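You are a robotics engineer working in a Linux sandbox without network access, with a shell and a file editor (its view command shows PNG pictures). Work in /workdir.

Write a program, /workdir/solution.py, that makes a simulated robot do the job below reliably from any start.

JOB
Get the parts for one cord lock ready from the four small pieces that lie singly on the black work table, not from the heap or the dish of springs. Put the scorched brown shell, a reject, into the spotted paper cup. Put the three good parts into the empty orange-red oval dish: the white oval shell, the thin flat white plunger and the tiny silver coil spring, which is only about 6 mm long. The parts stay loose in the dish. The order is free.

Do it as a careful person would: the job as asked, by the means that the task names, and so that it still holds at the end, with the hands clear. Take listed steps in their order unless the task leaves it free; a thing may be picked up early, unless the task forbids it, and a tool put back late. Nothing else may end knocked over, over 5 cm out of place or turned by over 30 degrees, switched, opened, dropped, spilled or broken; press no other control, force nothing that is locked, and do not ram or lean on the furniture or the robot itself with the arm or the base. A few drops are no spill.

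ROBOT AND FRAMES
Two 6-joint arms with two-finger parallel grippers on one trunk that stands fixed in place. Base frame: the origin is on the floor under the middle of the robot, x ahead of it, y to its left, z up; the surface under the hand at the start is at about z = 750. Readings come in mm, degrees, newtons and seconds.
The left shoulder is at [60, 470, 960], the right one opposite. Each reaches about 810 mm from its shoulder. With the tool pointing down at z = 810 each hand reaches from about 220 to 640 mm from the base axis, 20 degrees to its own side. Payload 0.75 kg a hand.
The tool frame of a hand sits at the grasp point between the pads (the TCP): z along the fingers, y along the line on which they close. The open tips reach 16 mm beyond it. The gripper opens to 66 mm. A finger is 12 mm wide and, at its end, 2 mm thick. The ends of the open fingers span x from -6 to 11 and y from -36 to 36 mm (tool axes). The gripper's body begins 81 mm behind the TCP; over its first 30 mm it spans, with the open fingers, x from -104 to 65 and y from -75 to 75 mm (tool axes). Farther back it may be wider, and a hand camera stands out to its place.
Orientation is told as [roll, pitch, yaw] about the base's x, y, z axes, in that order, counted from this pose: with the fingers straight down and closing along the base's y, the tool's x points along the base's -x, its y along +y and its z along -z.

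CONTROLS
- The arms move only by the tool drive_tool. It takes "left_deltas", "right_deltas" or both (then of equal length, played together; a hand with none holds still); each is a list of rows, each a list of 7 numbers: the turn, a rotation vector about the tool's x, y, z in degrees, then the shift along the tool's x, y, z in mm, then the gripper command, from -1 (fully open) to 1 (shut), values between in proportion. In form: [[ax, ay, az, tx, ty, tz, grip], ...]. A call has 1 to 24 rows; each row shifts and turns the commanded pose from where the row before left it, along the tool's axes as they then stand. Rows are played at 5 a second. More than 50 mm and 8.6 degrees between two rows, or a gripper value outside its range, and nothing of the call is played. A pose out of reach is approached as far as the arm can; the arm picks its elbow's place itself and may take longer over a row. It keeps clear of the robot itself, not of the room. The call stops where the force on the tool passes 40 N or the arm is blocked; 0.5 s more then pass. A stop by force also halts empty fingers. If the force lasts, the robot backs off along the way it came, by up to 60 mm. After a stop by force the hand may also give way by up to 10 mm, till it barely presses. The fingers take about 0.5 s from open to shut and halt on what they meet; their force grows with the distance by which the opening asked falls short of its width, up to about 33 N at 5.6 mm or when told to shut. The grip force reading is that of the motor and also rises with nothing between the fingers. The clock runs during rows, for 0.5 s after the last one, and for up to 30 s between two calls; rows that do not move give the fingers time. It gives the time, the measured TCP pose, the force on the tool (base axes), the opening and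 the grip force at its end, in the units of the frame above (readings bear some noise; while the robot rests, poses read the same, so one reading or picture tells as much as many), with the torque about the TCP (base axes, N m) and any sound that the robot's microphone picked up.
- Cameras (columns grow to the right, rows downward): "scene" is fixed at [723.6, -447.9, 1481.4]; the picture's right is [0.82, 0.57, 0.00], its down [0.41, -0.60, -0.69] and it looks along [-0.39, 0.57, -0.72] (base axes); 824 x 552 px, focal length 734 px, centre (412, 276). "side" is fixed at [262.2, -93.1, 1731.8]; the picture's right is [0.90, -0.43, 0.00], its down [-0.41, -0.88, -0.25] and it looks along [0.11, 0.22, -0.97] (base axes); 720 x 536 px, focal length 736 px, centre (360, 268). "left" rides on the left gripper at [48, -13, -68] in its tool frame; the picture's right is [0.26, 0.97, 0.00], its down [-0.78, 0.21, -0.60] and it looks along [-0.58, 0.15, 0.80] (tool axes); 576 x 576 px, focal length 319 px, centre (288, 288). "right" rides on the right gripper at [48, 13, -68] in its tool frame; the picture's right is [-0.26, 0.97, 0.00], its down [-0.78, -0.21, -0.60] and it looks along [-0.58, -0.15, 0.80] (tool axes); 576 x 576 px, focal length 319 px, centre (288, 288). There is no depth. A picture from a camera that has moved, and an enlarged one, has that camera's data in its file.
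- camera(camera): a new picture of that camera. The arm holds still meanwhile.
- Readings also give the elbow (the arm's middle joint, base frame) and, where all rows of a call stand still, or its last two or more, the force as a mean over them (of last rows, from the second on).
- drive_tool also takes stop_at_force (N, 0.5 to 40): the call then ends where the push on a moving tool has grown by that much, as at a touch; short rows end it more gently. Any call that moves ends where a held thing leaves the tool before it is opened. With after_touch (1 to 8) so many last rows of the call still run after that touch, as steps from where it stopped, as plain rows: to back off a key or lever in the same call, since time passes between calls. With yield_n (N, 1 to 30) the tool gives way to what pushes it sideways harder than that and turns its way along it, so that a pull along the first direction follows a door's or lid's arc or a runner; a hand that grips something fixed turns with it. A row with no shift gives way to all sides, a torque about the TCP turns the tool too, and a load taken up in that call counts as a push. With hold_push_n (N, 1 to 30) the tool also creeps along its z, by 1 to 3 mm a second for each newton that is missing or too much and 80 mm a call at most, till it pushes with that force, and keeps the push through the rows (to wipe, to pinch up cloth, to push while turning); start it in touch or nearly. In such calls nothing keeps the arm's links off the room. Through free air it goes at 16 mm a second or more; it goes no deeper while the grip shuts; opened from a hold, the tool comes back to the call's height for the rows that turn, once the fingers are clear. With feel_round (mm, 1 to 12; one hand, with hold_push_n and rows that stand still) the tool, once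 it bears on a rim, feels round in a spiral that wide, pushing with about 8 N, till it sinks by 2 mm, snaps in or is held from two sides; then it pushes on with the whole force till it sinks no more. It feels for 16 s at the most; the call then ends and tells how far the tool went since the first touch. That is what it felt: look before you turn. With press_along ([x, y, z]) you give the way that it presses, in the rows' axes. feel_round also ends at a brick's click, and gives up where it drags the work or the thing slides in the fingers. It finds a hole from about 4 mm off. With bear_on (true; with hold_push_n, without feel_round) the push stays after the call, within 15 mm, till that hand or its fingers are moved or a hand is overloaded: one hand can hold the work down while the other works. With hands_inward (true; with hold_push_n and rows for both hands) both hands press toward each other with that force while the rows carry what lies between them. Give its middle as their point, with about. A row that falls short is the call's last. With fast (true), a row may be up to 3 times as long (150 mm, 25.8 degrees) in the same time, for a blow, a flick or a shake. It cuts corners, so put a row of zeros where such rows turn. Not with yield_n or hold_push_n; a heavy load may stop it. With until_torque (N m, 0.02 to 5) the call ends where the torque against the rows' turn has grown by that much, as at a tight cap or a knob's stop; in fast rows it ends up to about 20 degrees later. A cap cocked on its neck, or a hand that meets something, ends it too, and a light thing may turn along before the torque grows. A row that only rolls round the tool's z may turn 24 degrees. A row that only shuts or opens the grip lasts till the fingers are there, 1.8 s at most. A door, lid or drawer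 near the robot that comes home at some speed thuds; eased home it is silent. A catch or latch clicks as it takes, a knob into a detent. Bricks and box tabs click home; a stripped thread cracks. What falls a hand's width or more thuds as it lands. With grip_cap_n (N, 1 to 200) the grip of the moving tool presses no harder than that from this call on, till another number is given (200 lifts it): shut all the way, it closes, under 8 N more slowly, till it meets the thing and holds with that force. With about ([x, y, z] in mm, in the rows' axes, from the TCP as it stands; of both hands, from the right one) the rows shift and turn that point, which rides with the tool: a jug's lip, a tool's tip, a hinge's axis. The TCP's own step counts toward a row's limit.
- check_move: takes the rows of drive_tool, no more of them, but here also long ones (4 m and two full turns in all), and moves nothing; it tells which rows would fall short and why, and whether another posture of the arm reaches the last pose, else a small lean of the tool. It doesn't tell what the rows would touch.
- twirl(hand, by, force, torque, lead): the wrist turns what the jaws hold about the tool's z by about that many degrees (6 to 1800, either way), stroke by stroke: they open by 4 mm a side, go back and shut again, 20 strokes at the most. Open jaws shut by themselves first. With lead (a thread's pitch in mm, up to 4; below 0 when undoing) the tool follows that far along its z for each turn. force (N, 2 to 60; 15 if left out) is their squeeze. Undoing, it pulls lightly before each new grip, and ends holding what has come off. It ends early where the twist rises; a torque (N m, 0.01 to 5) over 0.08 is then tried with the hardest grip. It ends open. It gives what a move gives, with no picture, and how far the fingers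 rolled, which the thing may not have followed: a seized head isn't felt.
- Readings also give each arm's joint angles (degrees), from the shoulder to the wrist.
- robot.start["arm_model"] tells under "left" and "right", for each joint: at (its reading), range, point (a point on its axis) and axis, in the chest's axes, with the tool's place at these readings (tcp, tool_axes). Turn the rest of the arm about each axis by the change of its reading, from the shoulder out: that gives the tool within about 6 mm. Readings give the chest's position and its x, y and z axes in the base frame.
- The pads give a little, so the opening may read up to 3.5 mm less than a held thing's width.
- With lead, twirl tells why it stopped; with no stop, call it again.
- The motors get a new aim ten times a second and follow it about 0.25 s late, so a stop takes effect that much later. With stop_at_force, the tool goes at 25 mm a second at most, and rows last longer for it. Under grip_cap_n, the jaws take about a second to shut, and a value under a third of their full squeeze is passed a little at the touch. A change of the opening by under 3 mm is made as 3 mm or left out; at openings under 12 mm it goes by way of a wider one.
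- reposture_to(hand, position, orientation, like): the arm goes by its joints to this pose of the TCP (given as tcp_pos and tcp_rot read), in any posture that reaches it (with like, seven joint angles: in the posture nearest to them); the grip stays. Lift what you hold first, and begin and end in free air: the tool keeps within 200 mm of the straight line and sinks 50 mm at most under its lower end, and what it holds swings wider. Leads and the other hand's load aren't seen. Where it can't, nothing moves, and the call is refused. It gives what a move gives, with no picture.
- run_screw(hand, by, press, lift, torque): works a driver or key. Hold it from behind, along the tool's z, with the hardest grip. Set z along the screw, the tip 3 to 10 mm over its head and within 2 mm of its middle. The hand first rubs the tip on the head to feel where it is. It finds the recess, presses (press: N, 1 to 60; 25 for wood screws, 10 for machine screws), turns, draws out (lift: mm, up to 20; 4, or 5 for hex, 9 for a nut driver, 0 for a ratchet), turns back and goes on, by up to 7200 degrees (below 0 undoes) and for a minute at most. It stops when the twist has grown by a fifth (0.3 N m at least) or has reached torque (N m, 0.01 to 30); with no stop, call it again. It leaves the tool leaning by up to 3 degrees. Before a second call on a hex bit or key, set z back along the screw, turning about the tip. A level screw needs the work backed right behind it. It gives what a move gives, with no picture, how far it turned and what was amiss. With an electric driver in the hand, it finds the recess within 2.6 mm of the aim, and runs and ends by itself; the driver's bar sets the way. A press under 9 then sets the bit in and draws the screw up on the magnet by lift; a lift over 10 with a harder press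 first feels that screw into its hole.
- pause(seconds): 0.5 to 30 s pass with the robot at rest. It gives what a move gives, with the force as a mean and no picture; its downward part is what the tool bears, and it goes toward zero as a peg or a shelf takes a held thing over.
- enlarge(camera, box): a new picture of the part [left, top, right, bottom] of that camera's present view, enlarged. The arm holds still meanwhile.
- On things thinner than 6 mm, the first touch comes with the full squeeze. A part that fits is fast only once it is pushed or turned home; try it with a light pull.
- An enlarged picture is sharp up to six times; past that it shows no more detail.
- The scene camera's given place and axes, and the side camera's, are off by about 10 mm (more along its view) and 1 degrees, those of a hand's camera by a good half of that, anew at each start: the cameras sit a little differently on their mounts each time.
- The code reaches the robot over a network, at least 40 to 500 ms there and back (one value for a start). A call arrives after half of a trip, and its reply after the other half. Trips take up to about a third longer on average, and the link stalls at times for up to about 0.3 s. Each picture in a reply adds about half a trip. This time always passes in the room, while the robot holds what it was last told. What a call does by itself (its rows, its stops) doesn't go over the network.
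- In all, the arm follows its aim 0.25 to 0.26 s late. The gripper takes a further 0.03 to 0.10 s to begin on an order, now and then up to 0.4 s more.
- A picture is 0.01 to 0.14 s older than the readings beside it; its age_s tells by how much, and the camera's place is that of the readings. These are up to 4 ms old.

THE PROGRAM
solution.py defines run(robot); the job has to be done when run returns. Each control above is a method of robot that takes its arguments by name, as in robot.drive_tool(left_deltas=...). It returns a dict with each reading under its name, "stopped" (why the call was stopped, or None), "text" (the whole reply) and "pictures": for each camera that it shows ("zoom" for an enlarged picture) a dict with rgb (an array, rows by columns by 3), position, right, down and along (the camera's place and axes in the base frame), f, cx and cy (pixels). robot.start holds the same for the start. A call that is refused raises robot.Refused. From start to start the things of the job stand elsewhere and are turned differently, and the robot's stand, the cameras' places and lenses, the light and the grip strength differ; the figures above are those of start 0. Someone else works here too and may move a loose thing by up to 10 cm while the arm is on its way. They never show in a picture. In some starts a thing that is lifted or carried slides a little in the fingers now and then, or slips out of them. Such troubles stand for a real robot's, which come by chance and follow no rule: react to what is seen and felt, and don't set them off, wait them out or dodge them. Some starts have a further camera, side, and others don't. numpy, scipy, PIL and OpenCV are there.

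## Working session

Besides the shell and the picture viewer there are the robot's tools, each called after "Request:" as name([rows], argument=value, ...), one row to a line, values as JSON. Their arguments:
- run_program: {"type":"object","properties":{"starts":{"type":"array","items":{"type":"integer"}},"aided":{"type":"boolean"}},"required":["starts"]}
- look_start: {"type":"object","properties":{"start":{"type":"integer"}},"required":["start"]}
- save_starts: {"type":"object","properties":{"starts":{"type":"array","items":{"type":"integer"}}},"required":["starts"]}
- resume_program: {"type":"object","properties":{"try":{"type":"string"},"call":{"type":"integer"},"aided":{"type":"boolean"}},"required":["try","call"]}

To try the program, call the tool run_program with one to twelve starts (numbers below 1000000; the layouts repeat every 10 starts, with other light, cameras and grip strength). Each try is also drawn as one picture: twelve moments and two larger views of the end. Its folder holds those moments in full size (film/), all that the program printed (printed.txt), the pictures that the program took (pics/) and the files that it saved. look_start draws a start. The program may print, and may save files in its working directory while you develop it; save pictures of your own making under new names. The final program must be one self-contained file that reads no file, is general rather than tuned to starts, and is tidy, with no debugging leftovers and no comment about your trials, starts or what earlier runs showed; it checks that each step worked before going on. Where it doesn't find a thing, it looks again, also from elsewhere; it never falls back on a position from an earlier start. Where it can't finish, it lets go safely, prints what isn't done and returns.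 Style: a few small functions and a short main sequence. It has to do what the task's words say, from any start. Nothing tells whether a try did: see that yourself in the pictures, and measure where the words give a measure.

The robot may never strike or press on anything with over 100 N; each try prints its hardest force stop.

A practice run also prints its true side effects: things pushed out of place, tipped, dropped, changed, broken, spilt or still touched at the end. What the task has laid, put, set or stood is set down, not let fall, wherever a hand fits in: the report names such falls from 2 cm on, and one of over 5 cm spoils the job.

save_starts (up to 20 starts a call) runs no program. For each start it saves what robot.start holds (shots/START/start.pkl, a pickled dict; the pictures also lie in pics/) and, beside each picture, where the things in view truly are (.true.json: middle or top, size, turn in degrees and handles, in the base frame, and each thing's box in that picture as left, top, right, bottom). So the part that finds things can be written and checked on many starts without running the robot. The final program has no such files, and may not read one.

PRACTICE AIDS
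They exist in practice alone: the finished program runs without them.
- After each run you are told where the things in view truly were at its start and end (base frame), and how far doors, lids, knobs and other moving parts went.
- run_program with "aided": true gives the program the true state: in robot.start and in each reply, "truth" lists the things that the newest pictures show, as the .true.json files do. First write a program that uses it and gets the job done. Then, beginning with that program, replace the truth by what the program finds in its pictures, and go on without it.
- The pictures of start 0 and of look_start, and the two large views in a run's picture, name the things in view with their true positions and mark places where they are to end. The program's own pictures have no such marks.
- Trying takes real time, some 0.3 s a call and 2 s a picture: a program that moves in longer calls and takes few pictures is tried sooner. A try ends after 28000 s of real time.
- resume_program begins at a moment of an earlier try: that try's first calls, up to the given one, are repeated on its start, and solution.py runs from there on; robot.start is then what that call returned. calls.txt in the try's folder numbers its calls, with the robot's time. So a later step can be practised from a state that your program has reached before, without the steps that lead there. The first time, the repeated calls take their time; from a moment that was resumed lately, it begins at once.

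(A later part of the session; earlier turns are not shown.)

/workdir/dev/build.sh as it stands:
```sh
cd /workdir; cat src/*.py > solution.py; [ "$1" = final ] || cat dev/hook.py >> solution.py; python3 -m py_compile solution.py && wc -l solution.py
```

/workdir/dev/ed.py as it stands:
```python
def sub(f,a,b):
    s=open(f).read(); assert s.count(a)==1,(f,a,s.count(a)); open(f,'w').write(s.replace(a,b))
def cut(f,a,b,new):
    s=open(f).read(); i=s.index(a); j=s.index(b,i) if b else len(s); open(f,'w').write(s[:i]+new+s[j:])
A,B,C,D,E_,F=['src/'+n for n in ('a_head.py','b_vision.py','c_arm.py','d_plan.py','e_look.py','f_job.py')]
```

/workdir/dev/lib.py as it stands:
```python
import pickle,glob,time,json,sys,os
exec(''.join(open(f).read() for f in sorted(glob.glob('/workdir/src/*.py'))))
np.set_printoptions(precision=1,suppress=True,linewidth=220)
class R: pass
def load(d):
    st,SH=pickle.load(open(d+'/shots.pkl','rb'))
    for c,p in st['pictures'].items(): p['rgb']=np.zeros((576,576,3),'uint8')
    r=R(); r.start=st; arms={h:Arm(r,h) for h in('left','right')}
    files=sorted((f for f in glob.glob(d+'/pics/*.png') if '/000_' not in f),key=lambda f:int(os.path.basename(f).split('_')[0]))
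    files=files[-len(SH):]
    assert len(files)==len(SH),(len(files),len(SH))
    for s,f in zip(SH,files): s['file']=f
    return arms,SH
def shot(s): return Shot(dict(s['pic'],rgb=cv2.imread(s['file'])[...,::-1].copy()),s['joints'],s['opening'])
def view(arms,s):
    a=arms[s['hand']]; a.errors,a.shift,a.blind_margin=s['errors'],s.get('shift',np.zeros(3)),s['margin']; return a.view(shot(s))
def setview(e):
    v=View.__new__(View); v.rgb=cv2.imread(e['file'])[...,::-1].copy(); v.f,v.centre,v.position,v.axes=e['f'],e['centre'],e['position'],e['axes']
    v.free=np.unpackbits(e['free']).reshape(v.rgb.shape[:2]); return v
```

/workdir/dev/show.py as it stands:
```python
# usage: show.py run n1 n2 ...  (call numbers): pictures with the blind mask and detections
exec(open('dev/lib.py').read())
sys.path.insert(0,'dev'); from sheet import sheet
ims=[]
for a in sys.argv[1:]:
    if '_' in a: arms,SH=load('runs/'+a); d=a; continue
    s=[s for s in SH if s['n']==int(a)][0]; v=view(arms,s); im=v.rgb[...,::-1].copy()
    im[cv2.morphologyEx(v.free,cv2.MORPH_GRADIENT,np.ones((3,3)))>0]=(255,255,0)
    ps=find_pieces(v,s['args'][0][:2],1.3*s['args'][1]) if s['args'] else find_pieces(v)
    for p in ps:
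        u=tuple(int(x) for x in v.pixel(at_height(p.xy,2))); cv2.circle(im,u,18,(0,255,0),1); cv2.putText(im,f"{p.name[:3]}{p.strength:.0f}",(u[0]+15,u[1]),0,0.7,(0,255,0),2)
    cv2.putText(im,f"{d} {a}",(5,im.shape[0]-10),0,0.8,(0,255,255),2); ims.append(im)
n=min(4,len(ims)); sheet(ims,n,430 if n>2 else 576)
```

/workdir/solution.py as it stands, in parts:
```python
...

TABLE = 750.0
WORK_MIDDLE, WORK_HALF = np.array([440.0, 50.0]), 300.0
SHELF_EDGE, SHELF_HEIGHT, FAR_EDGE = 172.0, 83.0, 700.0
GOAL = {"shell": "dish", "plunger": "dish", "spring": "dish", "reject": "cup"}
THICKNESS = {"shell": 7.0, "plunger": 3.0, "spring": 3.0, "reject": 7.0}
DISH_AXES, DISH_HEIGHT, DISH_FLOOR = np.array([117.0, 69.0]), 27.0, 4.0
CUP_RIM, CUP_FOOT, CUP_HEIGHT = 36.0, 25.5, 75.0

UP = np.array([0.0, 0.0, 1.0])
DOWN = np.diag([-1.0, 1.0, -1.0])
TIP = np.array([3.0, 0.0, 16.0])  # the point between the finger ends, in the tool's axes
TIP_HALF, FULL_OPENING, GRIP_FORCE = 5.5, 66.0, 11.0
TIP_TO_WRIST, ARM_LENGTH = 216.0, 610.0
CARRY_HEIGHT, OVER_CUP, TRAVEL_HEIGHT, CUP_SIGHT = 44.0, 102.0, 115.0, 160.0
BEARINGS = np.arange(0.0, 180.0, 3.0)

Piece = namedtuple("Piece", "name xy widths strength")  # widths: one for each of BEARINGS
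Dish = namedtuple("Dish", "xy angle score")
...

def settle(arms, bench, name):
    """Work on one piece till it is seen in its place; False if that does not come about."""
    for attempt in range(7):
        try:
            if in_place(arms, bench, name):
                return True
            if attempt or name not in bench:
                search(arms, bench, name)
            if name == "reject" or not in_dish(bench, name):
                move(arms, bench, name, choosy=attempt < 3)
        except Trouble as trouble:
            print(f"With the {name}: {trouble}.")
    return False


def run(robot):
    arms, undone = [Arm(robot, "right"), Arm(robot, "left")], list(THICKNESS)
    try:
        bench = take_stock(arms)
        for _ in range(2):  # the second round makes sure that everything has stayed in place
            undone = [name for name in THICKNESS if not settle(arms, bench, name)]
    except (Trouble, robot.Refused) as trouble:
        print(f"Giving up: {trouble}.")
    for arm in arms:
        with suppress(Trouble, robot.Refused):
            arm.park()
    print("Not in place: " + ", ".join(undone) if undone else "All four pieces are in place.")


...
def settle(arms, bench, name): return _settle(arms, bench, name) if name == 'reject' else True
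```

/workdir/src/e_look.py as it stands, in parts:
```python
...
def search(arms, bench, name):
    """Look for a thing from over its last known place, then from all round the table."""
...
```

```bash
cd /workdir; for s in 64 68 73; do echo "=== $s"; grep -n -B6 -A0 "STOPPED\|STAGED" runs/020_start$s/log.txt | cut -c1-200; grep -v ' step \| lift \| shot \| open \|plan_release\|cup\|-> None cpu0.[2-9]' runs/020_start$s/log.txt | sed -n '/STOPPED\|STAGED\|TRUTH reject.*754/,$p' | cut -c1-170 | head -34; done
```

```text
=== 64
105-69 131s take left reject -> None cpu0.0
106-70 133s     step l to [552.7 119.  860. ] [ 6.8 -8.6 90.3] err [-2.1  0.3  0.5] [-0.1 -0.3 -0.6] h108.5 f [-0.7  0.4 -8.2] w16.1
107-71 138s TRUTH reject [551. 129. 858.] -> [658. 139. 884.]
108-71 138s     step l to [655.3 131.1 860. ] [ 22. -12. -30.] err [ 1.3 -3.2 26. ] [ 1.3 -2.2 -0.2] h133.4 f [-24.9  13.7  -0.4] w16.1
109-72 139s     step l to [655.3 131.1 860. ] [ 22. -12. -30.] err [3.3 1.  2.5] [ 0.6 -0.4 -0.1] h110.0 f [-11.2   6.9   2.5] w16.1
110-73 142s TRUTH reject [659. 143. 861.] -> [716. 134. 754.]
111:73 142s STOPPED stopped in row 3 (left hand): the held thing left the tool; the commanded pose is now the measured one
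73 142s TRUTH reject [659. 143. 861.] -> [716. 134. 754.]
73 142s STOPPED stopped in row 3 (left hand): the held thing left the tool; the commanded pose is now the measured one
78 152s in_place reject -> False cpu0.6
82 159s close_look left reject -> reject[715.3 123.5] w16.3@81/22.8 s1.0 err[ -0.7 -10.5] cpu0.1
82 159s spot left reject -> reject[715.3 123.5] w16.3@81/22.8 s1.0 err[ -0.7 -10.5] cpu0.3
82 159s plan_grasp right reject -> plan right cinf tip[715.3 123.5 750. ] aim[-0.8  2.1  0.2] o31.8 cpu0.0
82 159s plan_grasp left reject -> plan left c94.0 tip[715.3 123.5 750. ] aim[ 47. -10. -12.] o31.8 cpu0.0
87 170s close_look left reject -> None cpu0.0
87 170s reach_for reject TROUBLE the reject does not show where it was
90 178s in_place reject -> False cpu0.5
95 187s close_look left reject -> reject[716.  122.3] w15.9@78/22.8 s1.0 err[  0.  -11.7] cpu0.1
95 187s spot left reject -> reject[716.  122.3] w15.9@78/22.8 s1.0 err[  0.  -11.7] cpu0.3
95 187s plan_grasp right reject -> plan right cinf tip[716.  122.3 750. ] aim[-0.8  2.1  0.2] o31.4 cpu0.0
95 187s plan_grasp left reject -> plan left c249.2 tip[716.  122.3 750. ] aim[ 47. -10. -12.] o31.4 cpu0.0
99 196s close_look left reject -> reject[730.9 125.7] w17.4@75/26.0 s1.0 err[14.9 -8.3] cpu0.1
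99 196s plan_grasp left reject -> plan left cinf tip[730.9 125.7 750. ] aim[ 49.   -9.6 -10.2] o33.0 cpu0.0
99 196s reach_for reject TROUBLE the place is out of reach
103 206s in_place reject -> False cpu0.6
107 214s close_look left reject -> reject[716.3 123.6] w16.5@75/23.4 s1.0 err[  0.3 -10.4] cpu0.1
107 214s spot left reject -> reject[716.3 123.6] w16.5@75/23.4 s1.0 err[  0.3 -10.4] cpu0.3
107 214s plan_grasp right reject -> plan right cinf tip[716.3 123.6 750. ] aim[-0.8  2.1  0.2] o32.0 cpu0.0
107 214s plan_grasp left reject -> plan left c248.2 tip[716.3 123.6 750. ] aim[ 47. -10. -12.] o32.0 cpu0.0
112 224s close_look left reject -> None cpu0.1
112 224s reach_for reject TROUBLE the reject does not show where it was
116 234s in_place reject -> False cpu0.6
120 241s close_look left reject -> reject[715.7 122. ] w16.0@78/23.0 s1.0 err[ -0.3 -12. ] cpu0.1
120 241s spot left reject -> reject[715.7 122. ] w16.0@78/23.0 s1.0 err[ -0.3 -12. ] cpu0.3
120 241s plan_grasp right reject -> plan right cinf tip[715.7 122.  750. ] aim[-0.8  2.1  0.2] o31.5 cpu0.0
120 241s plan_grasp left reject -> plan left c398.0 tip[715.7 122.  750. ] aim[ 47. -10. -12.] o31.5 cpu0.0
124 251s close_look left reject -> reject[732.3 125.1] w17.3@69/26.3 s1.0 err[16.3 -8.9] cpu0.1
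124 251s plan_grasp left reject -> plan left cinf tip[732.3 125.1 750. ] aim[ 48.3  -9.3 -10.7] o32.8 cpu0.0
124 251s reach_for reject TROUBLE the place is out of reach
129 261s in_place reject -> False cpu0.6
133 269s close_look left reject -> reject[716.2 123.4] w16.4@78/23.7 s1.0 err[  0.2 -10.6] cpu0.1
=== 68
115-78 112s TRUTH reject [470.  41. 865.] -> [469.  23. 817.]
116-78 112s     step l to [471.5  -2.5 790. ] [  1.3  -2.7 -84.3] err [ 3.7 -1.5 21.6] [ 1.2 -0.9 -0.1] h60.9 f [-9.2 11.8  2.8] w15.2
117-79 113s     step l to [471.5  -2.5 790. ] [  1.3  -2.7 -84.3] err [-1.3  0.3 -6.6] [0.1 0.  0.7] h33.0 f [-15.6  18.7  -0.6] w14.8
118-80 114s     step l to [471.5  -2.5 790. ] [  1.3  -2.7 -84.3] err [-1.5  0.3 -6.3] [0.1 0.1 0.6] h33.3 f [-14.1  17.9  -0.5] w14.8
119-81 115s     step l to [471.5  -2.5 790. ] [  1.3  -2.7 -84.3] err [-0.3 -1.1  5.1] [ 0.3 -0.2 -0.1] h44.6 f [-13.1  15.9   1.8] w14.8
120-82 116s TRUTH reject [465.  25. 801.] -> [420.  79. 754.]
121:82 116s STOPPED stopped in row 1 (left hand): the held thing left the tool; the commanded pose is now the measured one
--
123-84 118s     step l to [472.2  -2.3 865. ] [  1.4  -3.1 -84.4] err [ -3.4   3.7 -22.9] [-0.1 -0.1 -0.3] h91.8 f [-2.5  3.4 -2.4] w0.0
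124-85 119s     step l to [472.2  -2.3 865. ] [  1.4  -3.1 -84.4] err [-2.2  2.  -7.2] [ 0.7 -1.  -0.4] h107.4 f [-3.5  4.   0.1] w0.0
125-86 120s     open l 66.0 -> 65.9 0.0 h104.1
126-87 121s     step l to [470.5  -0.4 865. ] [  2.2  -4.1 -85.1] err [ -2.6   2.1 -13.9] [-0.8  0.8 -0.1] h100.1 f [ 3.6 -4.5 -5.7] w65.9
127-88 122s     step l to [470.5  -0.4 865. ] [  2.2  -4.1 -85.1] err [ -3.1   3.2 -15.1] [-1.   1.  -0.1] h99.0 f [ 5.9 -6.8 -5.1] w65.9
128-89 123s     step l to [470.5  -0.4 865. ] [  2.2  -4.1 -85.1] err [-2.   2.  -4.6] [-0.4  0.3 -0.1] h109.2 f [ 0.7  0.2 -7.7] w65.9
129:90 125s STOPPED stopped in row 8 (left hand): the force on the tool passed its limit at 40 N (the readings are from after the stop); the commanded pose is now the measured one
82 116s TRUTH reject [465.  25. 801.] -> [420.  79. 754.]
82 116s STOPPED stopped in row 1 (left hand): the held thing left the tool; the commanded pose is now the measured one
90 125s STOPPED stopped in row 8 (left hand): the force on the tool passed its limit at 40 N (the readings are from after the stop); the commanded pose is now the measure
90 125s in_place reject TROUBLE the left arm was stopped: stopped in row 8 (left hand): the force on the tool passed its limit at 40 N (the readings are from after the st
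94 133s in_place reject -> False cpu0.5
99 143s close_look right reject -> reject[425.4  67.1] w17.0@126/23.3 s1.0 err[  5.4 -11.9] cpu0.1
99 143s spot right reject -> reject[425.4  67.1] w17.0@126/23.3 s1.0 err[  5.4 -11.9] cpu0.3
99 143s plan_grasp right reject -> plan right c51.0 tip[425.4  67.1 750. ] aim[10.9 13.2 30. ] o32.5 cpu0.2
99 143s plan_grasp left reject -> plan left c1.6 tip[425.4  67.1 750. ] aim[ 0.  0. 36.] o32.5 cpu0.3
104 155s close_look left reject -> reject[425.8  64.9] w17.3@126/23.6 s1.0 err[  5.8 -14.1] cpu0.1
104 155s plan_grasp left reject -> plan left c1.0 tip[425.8  64.9 750. ] aim[-3.2 -2.4 36. ] o32.8 cpu0.3
109 160s close_look left reject -> reject[426.   63.9] w17.2@126/23.7 s1.0 err[  6.  -15.1] cpu0.1
120 169s reach_for reject -> plan left c1.0 tip[425.8  64.9 750. ] aim[-3.2 -2.4 36. ] o32.8 cpu3.3
126 175s take left reject -> None cpu0.0
128 182s TRUTH reject [418.  78. 865.] -> [534. 148. 916.]
130 186s TRUTH reject [535. 148. 916.] -> [554. 142. 872.]
155 210s in_place reject -> True cpu0.5
155 210s settle reject -> True cpu13.6
158 212s in_place reject -> True cpu0.6
158 212s settle reject -> True cpu0.6
=== 73
110-73 117s     step l to [607.8  10.4 786. ] [ 25.1 -22.3 -30.5] err [ 0.7 -2.7  5.2] [-0.  -0.4 -0.6] h37.1 f [ 3.5 -3.2  6.1] w16.2
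111-74 118s     step l to [607.8  10.4 786. ] [ 25.1 -22.3 -30.5] err [-1.6  0.4 -5.9] [-0.5 -0.3 -0.1] h26.1 f [ 8.4 -7.2  2.6] w16.2
112-75 119s     step l to [607.8  10.4 786. ] [ 25.1 -22.3 -30.5] err [-0.7  3.3 -6.5] [-0.3  0.5  0.3] h25.5 f [-18.2  14.6   1.9] w16.2
113-76 120s     step l to [607.8  10.4 786. ] [ 25.1 -22.3 -30.5] err [ 0.2  1.  -2. ] [-0.   0.3  0.3] h30.0 f [-16.5  13.8   0.2] w16.2
114-77 121s TRUTH reject [598.  18. 787.] -> [631.  13. 759.]
115-77 121s     open l 28.2 -> 28.2 0.0 h33.4
116:78 124s STAGED DROP [607.8  10.4] 36
78 124s STAGED DROP [607.8  10.4] 36
83 132s in_place reject -> False cpu0.6
93 152s close_look left reject -> reject[639.7   2.2] w16.6@114/23.2 s1.0 err[  8.7 -10.8] cpu0.1
93 152s spot left reject -> reject[639.7   2.2] w16.6@114/23.2 s1.0 err[  8.7 -10.8] cpu0.3
93 152s plan_grasp right reject -> plan right c55.4 tip[639.7   2.2 750. ] aim[38.8 28.2 36. ] o32.1 cpu0.0
93 152s plan_grasp left reject -> plan left c65.6 tip[639.7   2.2 750. ] aim[ 41.6 -24.  -30. ] o36.6 cpu0.0
97 162s close_look left reject -> None cpu0.1
97 162s reach_for reject TROUBLE the reject does not show where it was
101 171s in_place reject -> False cpu0.5
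116 201s close_look left reject -> None cpu0.1
147 262s search reject TROUBLE the reject is nowhere to be seen
151 272s in_place reject -> False cpu0.6
160 291s close_look left reject -> reject[638.9  -2.2] w17.4@120/23.8 s1.0 err[  7.9 -15.2] cpu0.1
160 291s spot left reject -> reject[638.9  -2.2] w17.4@120/23.8 s1.0 err[  7.9 -15.2] cpu0.4
160 291s search reject -> None cpu1.0
160 291s plan_grasp right reject -> plan right c46.0 tip[638.9  -2.2 750. ] aim[38.8 28.2 36. ] o32.9 cpu0.0
160 291s plan_grasp left reject -> plan left c206.1 tip[638.9  -2.2 750. ] aim[ 38.8 -28.2 -36. ] o37.4 cpu0.0
164 301s close_look left reject -> reject[651.7   4.9] w17.1@15/23.1 s1.0 err[20.7 -8.1] cpu0.1
164 301s plan_grasp left reject -> plan left cinf tip[651.7   4.9 750. ] aim[ 37.5 -28.5 -37.4] o32.9 cpu0.0
164 301s reach_for reject TROUBLE the place is out of reach
168 309s in_place reject -> False cpu0.6
177 329s close_look left reject -> reject[639.1  -2.6] w17.6@123/25.6 s1.0 err[  8.1 -15.6] cpu0.1
177 329s spot left reject -> reject[639.1  -2.6] w17.6@123/25.6 s1.0 err[  8.1 -15.6] cpu0.4
177 329s search reject -> None cpu1.0
177 329s plan_grasp right reject -> plan right c45.5 tip[639.1  -2.6 750. ] aim[38.8 28.2 36. ] o33.3 cpu0.0
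177 329s plan_grasp left reject -> plan left c306.1 tip[639.1  -2.6 750. ] aim[ 38.8 -28.2 -36. ] o33.3 cpu0.0
181 339s close_look left reject -> reject[652.1   4.9] w17.4@15/24.3 s1.0 err[21.1 -8.1] cpu0.1
181 339s plan_grasp left reject -> plan left cinf tip[652.1   4.9 750. ] aim[ 37.4 -28.2 -36.9] o33.0 cpu0.0
181 339s reach_for reject TROUBLE the place is out of reach
185 347s in_place reject -> False cpu0.6
191 359s close_look left reject -> reject[640.9   2.3] w13.2@111/22.5 s1.0 err[  9.9 -10.7] cpu0.1
191 359s spot left reject -> reject[640.9   2.3] w13.2@111/22.5 s1.0 err[  9.9 -10.7] cpu0.3
191 359s plan_grasp right reject -> plan right c58.6 tip[640.9   2.3 750. ] aim[38.8 28.2 36. ] o28.7 cpu0.0
191 359s plan_grasp left reject -> plan left c220.5 tip[640.9   2.3 750. ] aim[ 41.6 -24.  -30. ] o33.2 cpu0.0
```

```bash
cd /workdir; for s in 65 66; do echo "=== $s"; grep -v ' step \| lift \| shot \|plan_release\|cup\|-> None cpu0.[2-9]\|plan_grasp\|spot\|search\|in_place\|open . [1-9]' runs/020_start$s/log.txt | sed -n '/STAGED/,$p' | cut -c1-150 | head -60; done
```

```text
=== 65
76 110s STAGED DROP [511.1  64. ] 36
84 120s close_look left reject -> reject[537.4  60.7] w16.5@30/21.3 s1.0 err[ 4.4 -4.3] cpu0.1
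88 128s close_look left reject -> reject[537.9  58.9] w16.9@24/22.6 s1.0 err[ 4.9 -6.1] cpu0.1
92 132s close_look left reject -> reject[539.7  57.7] w17.1@21/22.5 s1.0 err[ 6.7 -7.3] cpu0.1
102 139s reach_for reject -> plan left c5.9 tip[537.9  58.9 750. ] aim[ 10.  -17.3 -60. ] o32.4 cpu3.5
103 142s     open l 0.0 -> 0.0 4.6 h17.5
109 146s take left reject TROUBLE the reject is not in the fingers
117 158s close_look left reject -> reject[538.3  61.4] w16.6@27/21.6 s1.0 err[ 5.3 -3.6] cpu0.1
121 169s close_look left reject -> reject[534.6  59.8] w16.5@21/22.1 s1.0 err[ 1.6 -5.2] cpu0.0
125 172s close_look left reject -> reject[535.5  59.4] w16.6@24/22.1 s1.0 err[ 2.5 -5.6] cpu0.0
134 179s reach_for reject -> plan left c9.0 tip[534.6  59.8 750. ] aim[  4.2 -19.6 102. ] o32.1 cpu3.2
135 182s     open l 0.0 -> 0.0 5.5 h14.3
142 187s take left reject TROUBLE the reject is not in the fingers
150 199s close_look left reject -> reject[537.9  61.7] w16.8@24/21.7 s1.0 err[ 4.9 -3.3] cpu0.1
154 206s close_look left reject -> reject[540.8  64.6] w16.8@63/21.6 s1.0 err[ 7.8 -0.4] cpu0.1
158 210s close_look left reject -> reject[542.7  63.7] w13.8@27/23.1 s1.0 err[ 9.7 -1.3] cpu0.1
166 216s reach_for reject -> plan left c10.1 tip[540.8  64.6 750. ] aim[24.  0.  0.] o32.3 cpu3.3
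167 219s     open l 0.0 -> 0.0 22.1 h18.5
173 224s take left reject TROUBLE the reject is not in the fingers
181 233s close_look left reject -> reject[538.2  61.5] w16.8@24/21.9 s1.0 err[ 5.2 -3.5] cpu0.1
185 244s close_look left reject -> reject[538.   61.7] w16.6@24/21.9 s1.0 err[ 5.  -3.3] cpu0.1
189 248s close_look left reject -> reject[539.5  60.6] w16.7@24/21.6 s1.0 err[ 6.5 -4.4] cpu0.1
196 254s reach_for reject -> plan left c22.5 tip[538.   61.7 750. ] aim[  20.9    0.5 -162. ] o36.6 cpu3.2
197 258s     open l 0.0 -> 0.0 11.0 h19.5
204 263s take left reject TROUBLE the reject is not in the fingers
212 274s close_look left reject -> reject[537.9  62. ] w16.8@21/21.4 s1.0 err[ 4.9 -3. ] cpu0.1
216 283s close_look left reject -> reject[534.8  52.3] w16.4@24/23.0 s1.0 err[  1.8 -12.7] cpu0.1
220 290s close_look left reject -> reject[543.3  65.4] w12.4@30/21.6 s1.0 err[10.3  0.4] cpu0.1
220 290s reach_for reject TROUBLE the reject does not show where it was
229 301s close_look left reject -> reject[538.1  61.2] w16.7@24/21.3 s1.0 err[ 5.1 -3.8] cpu0.1
233 311s close_look left reject -> reject[534.9  52.4] w16.3@27/22.7 s1.0 err[  1.9 -12.6] cpu0.1
237 314s close_look left reject -> reject[536.1  49.3] w15.2@24/23.5 s1.0 err[  3.1 -15.7] cpu0.1
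244 320s reach_for reject -> plan left c39.6 tip[534.9  52.4 750. ] aim[  -5.4  -36.1 -108. ] o36.3 cpu3.3
245 323s     open l 0.0 -> 0.0 9.2 h18.3
252 328s take left reject TROUBLE the reject is not in the fingers
253 330s settle reject -> False cpu29.4
261 349s close_look left reject -> reject[534.9  61.6] w15.2@24/21.0 s1.0 err[ 1.9 -3.4] cpu0.1
265 355s close_look left reject -> reject[537.5  63. ] w16.7@45/21.4 s1.0 err[ 4.5 -2. ] cpu0.1
275 363s reach_for reject -> plan left c62.7 tip[534.9  61.6 750. ] aim[ 9.7 -7.1 54. ] o35.2 cpu3.4
276 366s     open l 0.0 -> 0.0 21.7 h16.9
282 370s take left reject TROUBLE the reject is not in the fingers
290 380s close_look left reject -> reject[538.   61.8] w16.6@27/21.4 s1.0 err[ 5.  -3.2] cpu0.1
294 390s close_look left reject -> reject[539.3  61. ] w16.1@21/21.3 s1.0 err[ 6.3 -4. ] cpu0.1
298 394s close_look left reject -> reject[541.   59.8] w16.3@21/21.7 s1.0 err[ 8.  -5.2] cpu0.1
310 403s reach_for reject -> plan left c90.9 tip[539.3  61.  750. ] aim[  19.7   -0.  -114. ] o36.1 cpu3.2
311 406s     open l 0.0 -> 0.0 22.8 h17.3
318 412s take left reject TROUBLE the reject is not in the fingers
326 421s close_look left reject -> reject[538.3  61.7] w16.7@27/21.0 s1.0 err[ 5.3 -3.3] cpu0.1
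330 429s close_look left reject -> reject[538.3  58.9] w16.6@27/21.9 s1.0 err[ 5.3 -6.1] cpu0.1
334 433s close_look left reject -> reject[540.5  58.4] w17.0@27/22.7 s1.0 err[ 7.5 -6.6] cpu0.1
342 439s reach_for reject -> plan left c110.5 tip[538.3  58.9 750. ] aim[ 26.8 -24.1 -42. ] o32.1 cpu3.2
343 442s     open l 0.0 -> 0.0 18.0 h16.6
350 447s take left reject TROUBLE the reject is not in the fingers
358 458s close_look left reject -> reject[538.1  62. ] w16.8@24/21.3 s1.0 err[ 5.1 -3. ] cpu0.1
362 469s close_look left reject -> reject[537.3  64.4] w16.5@90/21.7 s1.0 err[ 4.3 -0.6] cpu0.1
367 481s close_look left reject -> reject[537.1  47.7] w16.7@18/24.4 s1.0 err[  4.1 -17.3] cpu0.0
367 481s reach_for reject TROUBLE the reject does not show where it was
376 492s close_look left reject -> reject[538.1  62.3] w16.6@27/21.0 s1.0 err[ 5.1 -2.7] cpu0.1
381 504s close_look left reject -> reject[537.6  64.3] w16.3@30/21.8 s1.0 err[ 4.6 -0.7] cpu0.0
385 511s close_look left reject -> None cpu0.0
=== 66
85 153s STAGED DROP [539.4 -52.1] 36
100 178s close_look right reject -> reject[533.  -19.5] w16.9@21/25.6 s1.0 err[12.  -8.5] cpu0.1
105 193s close_look left reject -> None cpu0.0
105 193s reach_for reject TROUBLE the reject does not show where it was
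113 212s close_look right reject -> reject[537.7 -22.9] w16.4@15/24.5 s1.0 err[ 16.7 -11.9] cpu0.1
118 228s close_look left reject -> None cpu0.0
118 228s reach_for reject TROUBLE the reject does not show where it was
126 245s close_look right reject -> reject[537.  -22.7] w16.4@18/24.6 s1.0 err[ 16.  -11.7] cpu0.1
131 260s close_look left reject -> reject[555.4 -37.7] w16.3@24/20.9 s1.0 err[ 34.4 -26.7] cpu0.1
136 269s close_look left reject -> None cpu0.1
136 269s reach_for reject TROUBLE the reject does not show where it was
146 290s close_look right reject -> reject[535.1 -20.9] w16.7@18/25.5 s1.0 err[14.1 -9.9] cpu0.1
151 306s close_look left reject -> None cpu0.0
151 306s reach_for reject TROUBLE the reject does not show where it was
159 321s close_look right reject -> reject[537.9 -22.8] w16.2@18/24.1 s1.0 err[ 16.9 -11.8] cpu0.1
164 337s close_look left reject -> None cpu0.0
164 337s reach_for reject TROUBLE the reject does not show where it was
172 355s close_look right reject -> reject[536.8 -22.8] w16.8@15/24.7 s1.0 err[ 15.8 -11.8] cpu0.1
176 365s close_look right reject -> None cpu0.1
176 365s reach_for reject TROUBLE the reject does not show where it was
176 365s settle reject -> False cpu27.0
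185 387s close_look right reject -> reject[524.7 -15.9] w18.1@30/28.5 s1.0 err[ 3.7 -4.9] cpu0.1
189 393s close_look right reject -> None cpu0.1
189 393s reach_for reject TROUBLE the reject does not show where it was
200 415s close_look right reject -> reject[538.2 -23.1] w16.2@18/24.5 s1.0 err[ 17.2 -12.1] cpu0.1
204 427s close_look right reject -> reject[524.9 -16.1] w18.2@30/28.5 s1.0 err[ 3.9 -5.1] cpu0.1
209 439s close_look right reject -> None cpu0.1
209 439s reach_for reject TROUBLE the reject does not show where it was
220 461s close_look right reject -> reject[538.  -23.3] w16.3@18/24.6 s1.0 err[ 17.  -12.3] cpu0.1
224 474s close_look right reject -> reject[524.9 -16.1] w18.1@27/28.8 s1.0 err[ 3.9 -5.1] cpu0.1
228 482s close_look right reject -> None cpu0.1
228 482s reach_for reject TROUBLE the reject does not show where it was
239 504s close_look right reject -> reject[538.3 -23.2] w16.6@15/24.7 s1.0 err[ 17.3 -12.2] cpu0.1
243 516s close_look right reject -> reject[525.  -16.2] w18.1@30/28.5 s1.0 err[ 4.  -5.2] cpu0.1
248 531s close_look right reject -> reject[534.6 -21.9] w18.6@27/27.6 s1.0 err[ 13.6 -10.9] cpu0.1
248 531s reach_for reject TROUBLE the reject does not show where it was
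260 555s close_look right reject -> reject[537.4 -22.5] w16.3@15/24.5 s1.0 err[ 16.4 -11.5] cpu0.1
264 568s close_look right reject -> reject[524.7 -16.2] w18.1@27/28.6 s1.0 err[ 3.7 -5.2] cpu0.1
269 580s close_look right reject -> None cpu0.1
269 580s reach_for reject TROUBLE the reject does not show where it was
280 603s close_look right reject -> reject[538.3 -23.1] w16.0@21/24.7 s1.0 err[ 17.3 -12.1] cpu0.1
284 615s close_look right reject -> reject[524.7 -16.3] w18.1@27/28.3 s1.0 err[ 3.7 -5.3] cpu0.0
288 622s close_look right reject -> reject[528.3 -18.6] w18.3@27/27.1 s1.0 err[ 7.3 -7.6] cpu0.1
296 632s reach_for reject -> plan right c75.0 tip[524.7 -16.3 750. ] aim[ -0.4  30.5 -66. ] o33.6 cpu2.9
297 635s     open r 0.0 -> 16.2 8.7 h20.0
304 644s take right reject -> None cpu0.0
306 650s TRUTH reject [527.  -9. 857.] -> [437. 138. 934.]
308 653s TRUTH reject [437. 139. 935.] -> [457. 182. 874.]
336 690s settle reject -> True cpu24.7
```

```bash
cd /workdir; sed -n '/^6[0-9] /,/^95 /p' runs/020_start68/log.txt | cut -c1-190 | grep -v "plan_release\|lift" | awk 'NR<9 || NR>20' | head -50; sed -n 88,94p runs/020_start68/calls.txt | cut -c1-900; ls runs/020_start68/film
```

```text
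60 94s     step l to [506.5  59.5 750.1] [  6.  -10.4 -60. ] err [ 1.5 -0.   2.4] [ 0.  -0.2 -0.2] h1.3 f [-9.   8.8 11.9] w37.4
64 97s reach_for reject -> plan left c11.4 tip[505.3  60.4 750. ] aim[  6.  -10.4 -60. ] o37.0 cpu3.5
65 99s     open l 0.0 -> 15.2 9.3 h1.4
71 105s     step l to [512.2  55.1 794. ] [  7.5 -11.5 -59.7] err [-3.1  1.  -4.2] [-0.5  0.2 -0.3] h38.5 f [-2.4  3.1 -7.7] w15.2
71 105s take left reject -> None cpu0.0
72 106s     step l to [509.   56.1 860. ] [  6.9 -11.3 -60. ] err [-2.8  0.9 -0.4] [-0.2 -0.2 -0.6] h108.3 f [-2.9  1.8 -9.1] w15.2
73 107s TRUTH reject [494.  85. 864.] -> [477.  39. 892.]
73 107s     step l to [471.5  -2.5 860. ] [  0.   0. -90.] err [12.  14.7 26.9] [ 3.2 -5.1  7.2] h136.0 f [-7.8  9.5 -0.1] w15.2
84 118s     step l to [472.2  -2.3 865. ] [  1.4  -3.1 -84.4] err [ -3.4   3.7 -22.9] [-0.1 -0.1 -0.3] h91.8 f [-2.5  3.4 -2.4] w0.0
85 119s     step l to [472.2  -2.3 865. ] [  1.4  -3.1 -84.4] err [-2.2  2.  -7.2] [ 0.7 -1.  -0.4] h107.4 f [-3.5  4.   0.1] w0.0
86 120s     open l 66.0 -> 65.9 0.0 h104.1
87 121s     step l to [470.5  -0.4 865. ] [  2.2  -4.1 -85.1] err [ -2.6   2.1 -13.9] [-0.8  0.8 -0.1] h100.1 f [ 3.6 -4.5 -5.7] w65.9
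88 122s     step l to [470.5  -0.4 865. ] [  2.2  -4.1 -85.1] err [ -3.1   3.2 -15.1] [-1.   1.  -0.1] h99.0 f [ 5.9 -6.8 -5.1] w65.9
89 123s     step l to [470.5  -0.4 865. ] [  2.2  -4.1 -85.1] err [-2.   2.  -4.6] [-0.4  0.3 -0.1] h109.2 f [ 0.7  0.2 -7.7] w65.9
90 125s STOPPED stopped in row 8 (left hand): the force on the tool passed its limit at 40 N (the readings are from after the stop); the commanded pose is now the measured one
90 125s look_into cup TROUBLE the left arm was stopped: stopped in row 8 (left hand): the force on the tool passed its limit at 40 N (the readings are from after the stop); the commanded pos
90 125s in_place reject TROUBLE the left arm was stopped: stopped in row 8 (left hand): the force on the tool passed its limit at 40 N (the readings are from after the stop); the commanded p
91 126s     open l 66.0 -> 65.9 0.1 h123.6
93 133s     step l to [552.3 129.7 897.5] [ 10.7 -13.4 108. ] err [  2.8  -2.2 -15.2] [-0.5  0.2  0.8] h127.6 f [ 23.6 -15.8  -1. ] w65.9
94 133s     shot l 20
94 133s find_cup -> cup[575.7 111.3]  s1.00 err[  5.7 -18.7] cpu0.5
94 133s spot left cup -> cup[575.7 111.3]  s1.00 err[  5.7 -18.7] cpu0.5
94 133s look_into cup ->  cpu0.5
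94 133s brown_in_cup cup[575.7 111.3]  s1.00 err[  5.7 -18.7] -> False cpu0.0
94 133s in_place reject -> False cpu0.5
95 138s     step l to [300. 420. 970.] [0. 0. 0.] err [ 5.2 -6.4  0.8] [ 3.1 -2.7  1.1] h218.8 f [11.4 -4.   2.4] w65.9
88 122.2 s drive_tool
89 123.0 s drive_tool
90 125.1 s drive_tool
91 126.1 s drive_tool
92 131.5 s drive_tool
93 132.7 s drive_tool
94 132.8 s camera
00_0s.png
01_21s.png
02_32s.png
03_51s.png
04_75s.png
05_85s.png
06_102s.png
07_114s.png
08_139s.png
09_167s.png
10_189s.png
11_218s.png
```

View /workdir/runs/020_start68/film.png

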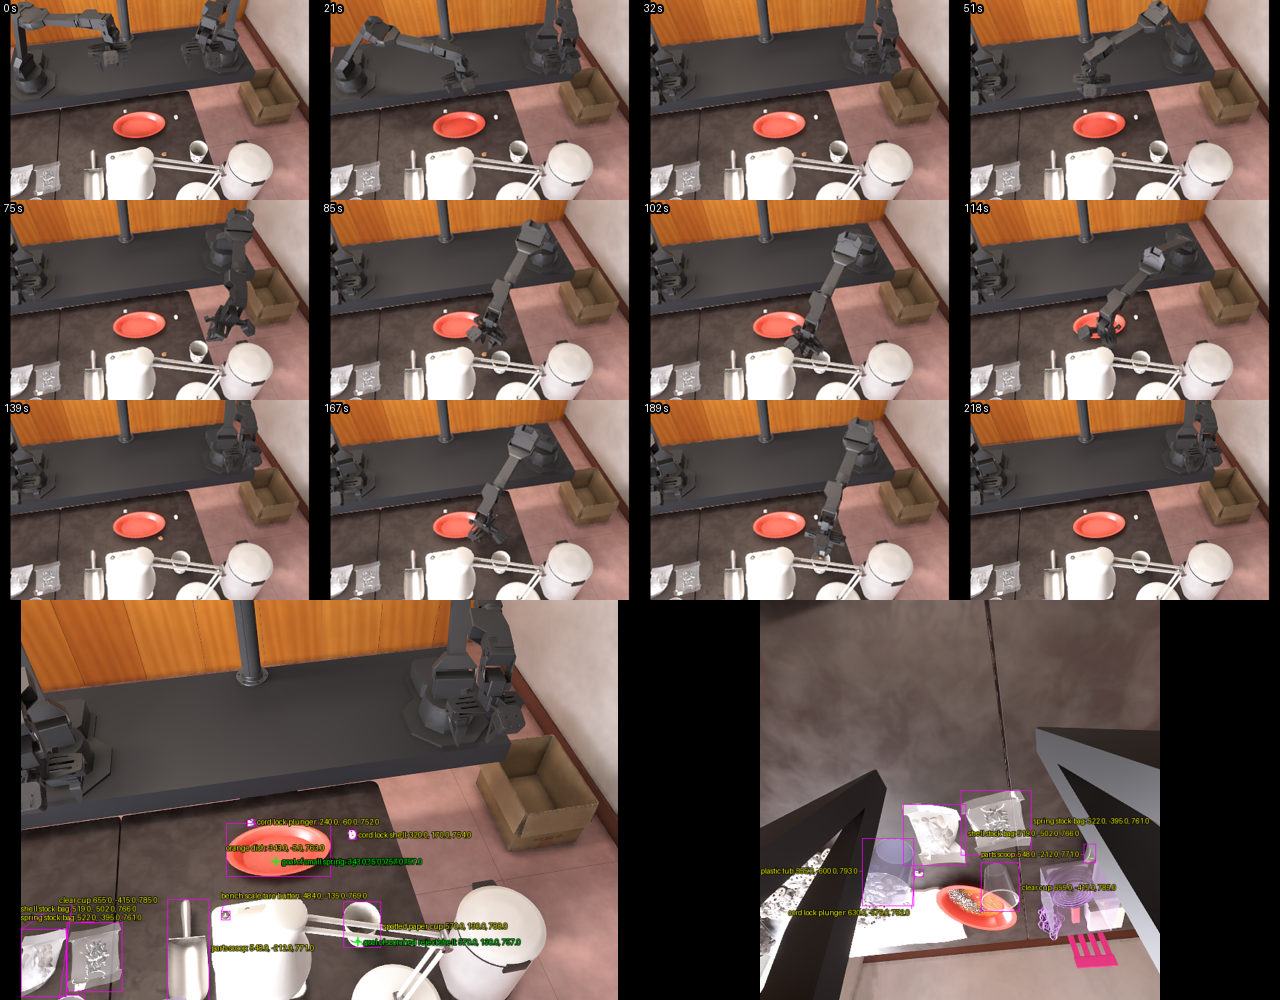

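```bash
cd /workdir; sed -n '/^4[0-9] /,/^95 /p' runs/020_start68/log.txt | cut -c1-190 | grep  " step \|shot" | sed -n '1,8p;18,28p'; python3 - <<'E'
exec(open('dev/lib.py').read())
arms,SH=load('runs/020_start68')
for s in SH[14:]: print(s['n'],s['hand'],s['joints'])
print(arms['left'].model['range'])
E
grep -l "passed its limit" runs/*/log.txt; grep -h -B1 "STOPPED.*passed its limit" runs/01[0-3]*/log.txt runs/01[5-9]*/log.txt | cut -c1-170
```

```text
40 68s     step l to [545.5 224.8 897.5] [ -2.8 -16.9  60. ] err [ 5.5 -9.3  4.3] [ 2.6 -2.9 -0.3] h144.4 f [-21.9   8.6  -2.3] w65.9
41 68s     shot l 16
44 81s     step l to [505.9  89.  865. ] [  1.3 -11.9 -84. ] err [-4.8  4.5 -4. ] [-1.3  1.1  0.3] h109.6 f [-20.6  17.4  -2.1] w31.1
45 81s     shot l 17
46 81s     shot l 18 [508.5  64.7 752. ] 32
48 84s     step l to [494.7  78.8 850. ] [  6.  -10.4 -60. ] err [ -0.5   3.1 -15.2] [-1.2  1.2  0.1] h83.6 f [ 12.9 -10.4  -0.2] w37.4
49 86s     step l to [500.6  68.5 794. ] [  6.  -10.4 -60. ] err [ 1.8  0.2 14.9] [ 1.3 -0.5  0.5] h57.4 f [-9.4 10.2  3.1] w37.4
50 86s     step l to [500.6  68.5 794. ] [  6.  -10.4 -60. ] err [-0.  -1.5 -0.8] [-0.  -0.1  0.1] h42.0 f [-18.4  16.5   1.8] w37.4
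60 94s     step l to [506.5  59.5 750.1] [  6.  -10.4 -60. ] err [ 1.5 -0.   2.4] [ 0.  -0.2 -0.2] h1.3 f [-9.   8.8 11.9] w37.4
71 105s     step l to [512.2  55.1 794. ] [  7.5 -11.5 -59.7] err [-3.1  1.  -4.2] [-0.5  0.2 -0.3] h38.5 f [-2.4  3.1 -7.7] w15.2
72 106s     step l to [509.   56.1 860. ] [  6.9 -11.3 -60. ] err [-2.8  0.9 -0.4] [-0.2 -0.2 -0.6] h108.3 f [-2.9  1.8 -9.1] w15.2
73 107s     step l to [471.5  -2.5 860. ] [  0.   0. -90.] err [12.  14.7 26.9] [ 3.2 -5.1  7.2] h136.0 f [-7.8  9.5 -0.1] w15.2
74 108s     step l to [471.5  -2.5 860. ] [  0.   0. -90.] err [11.  15.6 14.3] [ 2.6 -4.3  6.9] h123.5 f [ 7.3 -6.9 -0.1] w15.2
75 109s     step l to [471.5  -2.5 860. ] [  0.   0. -90.] err [ 9.1 15.5 20.9] [ 2.6 -4.2  6.1] h130.1 f [-6.8  8.   0.7] w15.2
76 110s     step l to [471.5  -2.5 860. ] [  0.   0. -90.] err [ 8.1 14.7 12.7] [ 2.4 -3.9  5.9] h122.0 f [ 3.6 -4.  -0.1] w15.2
77 111s     step l to [471.5  -2.5 860. ] [  0.   0. -90.] err [ 4.8 16.5 -0. ] [ 1.3 -2.7  5.7] h109.5 f [-1.5  1.8 -4.8] w15.2
78 112s     step l to [471.5  -2.5 790. ] [  1.3  -2.7 -84.3] err [ 3.7 -1.5 21.6] [ 1.2 -0.9 -0.1] h60.9 f [-9.2 11.8  2.8] w15.2
79 113s     step l to [471.5  -2.5 790. ] [  1.3  -2.7 -84.3] err [-1.3  0.3 -6.6] [0.1 0.  0.7] h33.0 f [-15.6  18.7  -0.6] w14.8
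80 114s     step l to [471.5  -2.5 790. ] [  1.3  -2.7 -84.3] err [-1.5  0.3 -6.3] [0.1 0.1 0.6] h33.3 f [-14.1  17.9  -0.5] w14.8
35 left [67.3 38.4  0.  60.9 -3.2 79.8 55.2]
38 left [66.3 39.8  0.  60.4 -4.9 78.1 60.6]
41 left [20.4 33.6  0.  70.8 14.9 69.6 74.3]
45 left [ 38.5  42.9   0.   60.1   4.   70.3 -47.6]
46 left [ 38.5  42.9   0.   60.1   4.   70.3 -47.6]
51 left [ 42.2  48.1   0.   64.   -0.5  56.3 -19.7]
94 left [ 33.4  38.2   0.   65.7   1.2  60.1 140. ]
98 right [52.7 34.7  0.  60.6 -6.4 68.  26.7]
99 right [52.7 34.7  0.  60.6 -6.4 68.  26.7]
103 left [48.9 39.3  0.  65.  -4.8 78.7 84.4]
104 left [48.9 39.3  0.  65.  -4.8 78.7 84.4]
109 left [46.9 46.5  0.  66.9 -0.5 67.1 81.1]
129 left [36.9 29.7  0.  76.2 -7.8 49.   9. ]
132 left [36.8 38.3  0.  73.  -9.3 44.3  9.5]
155 left [ 33.3  36.4   0.   66.    1.9  61.1 138. ]
158 left [ 33.2  36.2   0.   65.9   1.3  61.2 139.2]
[[-175.  175.]
 [-104.   70.]
 [   0.    0.]
 [   2.  178.]
 [-175.  175.]
 [-105.  126.]
 [-175.  175.]]
runs/007_start0/log.txt
runs/007_start2/log.txt
runs/007_start9/log.txt
runs/014_start59/log.txt
runs/020_start68/log.txt
```

```bash
cd /workdir; python3 - <<'E'
import glob,re,collections
R=collections.defaultdict(list)
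for f in sorted(glob.glob('runs/01[0-9]*/log.txt')+glob.glob('runs/02*/log.txt')):
    name=None;w=None;L=open(f).read().split('\n')
    for i,l in enumerate(L):
        m=re.search(r'close_look \w+ (\w+) -> .* w([\d.]+)@',l)
        if m: name,w=m.group(1),float(m.group(2))
        m=re.search(r'open . 0.0 -> (\S+) ',l)
        if m and float(m.group(1))>1:
            slip=False
            for k in L[i+1:]:
                if 'held thing left' in k: slip=True
                if re.search(r' open . ',k): break
            R[name].append((float(m.group(1)),w,slip,f[5:16]))
for n,r in R.items():
    print(n,len(r),sorted(collections.Counter(round(x[0]*2)/2 for x in r).items()),'slips',[x for x in r if x[2]])
print([x for x in R['reject']+R['shell'] if x[0]<15.8])
E
sed -n '/^45 /,/^52 /p' runs/020_start68/log.txt | grep -v " step" | cut -c1-170; python3 dev/show.py 020_start68 46 51
```

```text
shell 61 [(15.5, 27), (16.0, 22), (16.5, 12)] slips []
plunger 57 [(14.0, 9), (14.5, 22), (15.0, 24), (15.5, 1), (16.0, 1)] slips []
spring 55 [(1.5, 1), (2.0, 29), (2.5, 25)] slips []
reject 93 [(15.0, 2), (15.5, 15), (16.0, 29), (16.5, 13), (19.0, 4), (19.5, 14), (20.0, 11), (20.5, 1), (21.0, 1), (21.5, 1), (22.0, 1), (23.0, 1)] slips [(19.1, 16.5, True, '010_start19'), (19.4, 17.4, True, '012_start10'), (19.9, 16.6, True, '013_start49'), (16.1, 17.3, True, '014_start44'), (19.7, 17.4, True, '014_start59'), (22.8, 17.7, True, '014_start77'), (16.1, 17.1, True, '017_start59'), (16.1, 17.3, True, '020_start64'), (15.2, 16.8, True, '020_start68')]
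[(15.5, 17.6, False, '010_start11'), (15.5, 17.3, False, '010_start13'), (15.7, 17.4, False, '010_start16'), (15.7, 16.6, False, '011_start12'), (15.6, 17.4, False, '011_start14'), (15.6, 17.1, False, '011_start15'), (15.6, 17.2, False, '011_start23'), (14.9, 17.2, False, '011_start29'), (15.7, 17.2, False, '011_start29'), (15.7, 17.2, False, '011_start29'), (15.7, 17.2, False, '011_start29'), (15.7, 17.3, False, '011_start29'), (15.7, 17.3, False, '011_start29'), (15.6, 17.4, False, '012_start31'), (15.6, 16.9, False, '012_start31'), (15.5, 17.5, False, '012_start36'), (15.2, 16.8, True, '020_start68'), (15.5, 17.3, False, '010_start11'), (15.5, 17.2, False, '010_start13'), (15.4, 17.5, False, '010_start16'), (15.7, 17.2, False, '010_start18'), (15.6, 17.3, False, '010_start19'), (15.4, 17.6, False, '011_start10'), (15.4, 17.6, False, '011_start10'), (15.4, 17.6, False, '011_start10'), (15.4, 17.6, False, '011_start10'), (15.4, 17.6, False, '011_start10'), (15.4, 17.7, False, '011_start10'), (15.4, 17.7, False, '011_start10'), (15.5, 16.8, False, '011_start12'), (15.6, 17.3, False, '011_start14'), (15.6, 17.2, False, '011_start15'), (15.5, 17.3, False, '011_start20'), (15.5, 17.3, False, '011_start21'), (15.6, 17.3, False, '011_start22'), (15.6, 17.0, False, '011_start23'), (15.7, 17.3, False, '011_start24'), (15.5, 17.4, False, '011_start26'), (15.7, 17.6, False, '011_start29'), (15.4, 17.6, False, '012_start10'), (15.7, 17.6, False, '012_start29'), (15.6, 17.6, False, '012_start31'), (15.5, 17.3, False, '012_start36'), (15.5, 17.4, False, '012_start37')]
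45 81s     shot l 17
45 81s find_cup 120 0.33 -> cup[575.5 109. ]  s0.98 err[  5.5 -21. ] cpu0.1
46 81s     shot l 18 [508.5  64.7 752. ] 32
46 81s close_look left reject -> reject[505.3  60.4] w17.0@0/23.2 s1.0 err[  5.3 -19.6] cpu0.1
46 81s plan_grasp left reject -> plan left c11.4 tip[505.3  60.4 750. ] aim[  6.  -10.4 -60. ] o37.0 cpu0.3
47 83s     open l 37.0 -> 37.4 0.0 h109.7
51 86s     shot l 19 [505.3  60.4 752. ] 32
51 86s close_look left reject -> reject[506.5  59.5] w16.8@0/23.0 s1.0 err[  6.5 -20.5] cpu0.1
```

View /workdir/pics/v.png

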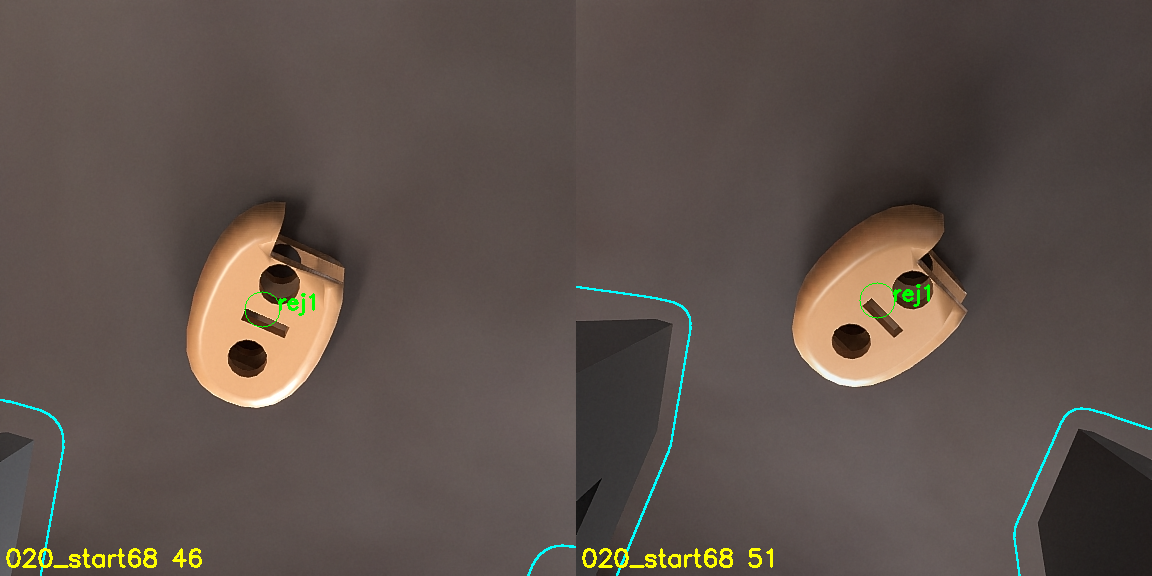

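```bash
cd /workdir; python3 - <<'E'
exec(open('dev/ed.py').read())
cut(A,"TABLE = 750.0","Piece = namedtuple",'''TABLE = 750.0
WORK_MIDDLE, WORK_HALF = np.array([440.0, 50.0]), 300.0  # the square of the table that is searched
SHELF_EDGE, SHELF_HEIGHT, FAR_EDGE = 172.0, 83.0, 700.0  # the arms' own stand, and where the lamp begins
GOAL = {"shell": "dish", "plunger": "dish", "spring": "dish", "reject": "cup"}
THICKNESS = {"shell": 7.0, "plunger": 3.0, "spring": 3.0, "reject": 7.0}
DISH_AXES, DISH_HEIGHT, DISH_FLOOR = np.array([117.0, 69.0]), 27.0, 4.0  # the rim's half axes
CUP_RIM, CUP_FOOT, CUP_HEIGHT = 36.0, 25.5, 75.0  # rim and foot as radii

UP = np.array([0.0, 0.0, 1.0])
DOWN = np.diag([-1.0, 1.0, -1.0])  # the tool's axes with the fingers straight down
TIP = np.array([3.0, 0.0, 16.0])  # the point between the finger ends, in the tool's axes
TIP_HALF, FULL_OPENING, GRIP_FORCE = 5.5, 66.0, 11.0
TIP_TO_WRIST, ARM_LENGTH = 216.0, 610.0
CARRY_HEIGHT, OVER_CUP, TRAVEL_HEIGHT, CUP_SIGHT = 44.0, 102.0, 115.0, 160.0  # of the fingertips over the table
BEARINGS = np.arange(0.0, 180.0, 3.0)

''')
sub(F,'''def settle(arms, bench, name):''','''def settle(arms, bench, name):''')
sub(F,"list(THICKNESS)","list(GOAL)")
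sub(F,"for name in THICKNESS if not settle","for name in GOAL if not settle")
E
sh dev/build.sh final; python3 -m pyflakes solution.py 2>&1 | head; awk 'length>120{print FILENAME": "FNR": "length}' solution.py; python3 - <<'E'
import ast,re
s=open('/workdir/solution.py').read(); t=ast.parse(s)
names=[n.name for n in ast.walk(t) if isinstance(n,(ast.FunctionDef,ast.ClassDef))]+[x.id for n in t.body if isinstance(n,ast.Assign) for tt in n.targets for x in ast.walk(tt) if isinstance(x,ast.Name)]
print('unused:',[n for n in names if len(re.findall(r'\b'+n+r'\b',s))<2])
print(sorted(((n.end_lineno-n.lineno+1,n.name) for n in ast.walk(t) if isinstance(n,ast.FunctionDef)),reverse=True)[:8], len(names))
print(re.findall(r'open\(|pickle|truth|debug|print\(.*',s))
E
```

```text
931 solution.py
python3.13: No module named pyflakes
solution.py: 216: 122
solution.py: 283: 126
solution.py: 330: 124
solution.py: 425: 122
solution.py: 495: 121
solution.py: 526: 122
solution.py: 760: 124
unused: ['run']
[(24, 'fit_errors'), (22, 'plastic_pieces'), (22, 'look_into'), (21, 'put_in_cup'), (21, 'move'), (20, 'find_fingertips'), (20, 'cup_evidence'), (19, 'reach_for')] 141
['print(f"With the {name}: {trouble}.")', 'print(f"Giving up: {trouble}.")', 'print("Not in place: " + ", ".join(undone) if undone else "All four pieces are in place.")']
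```

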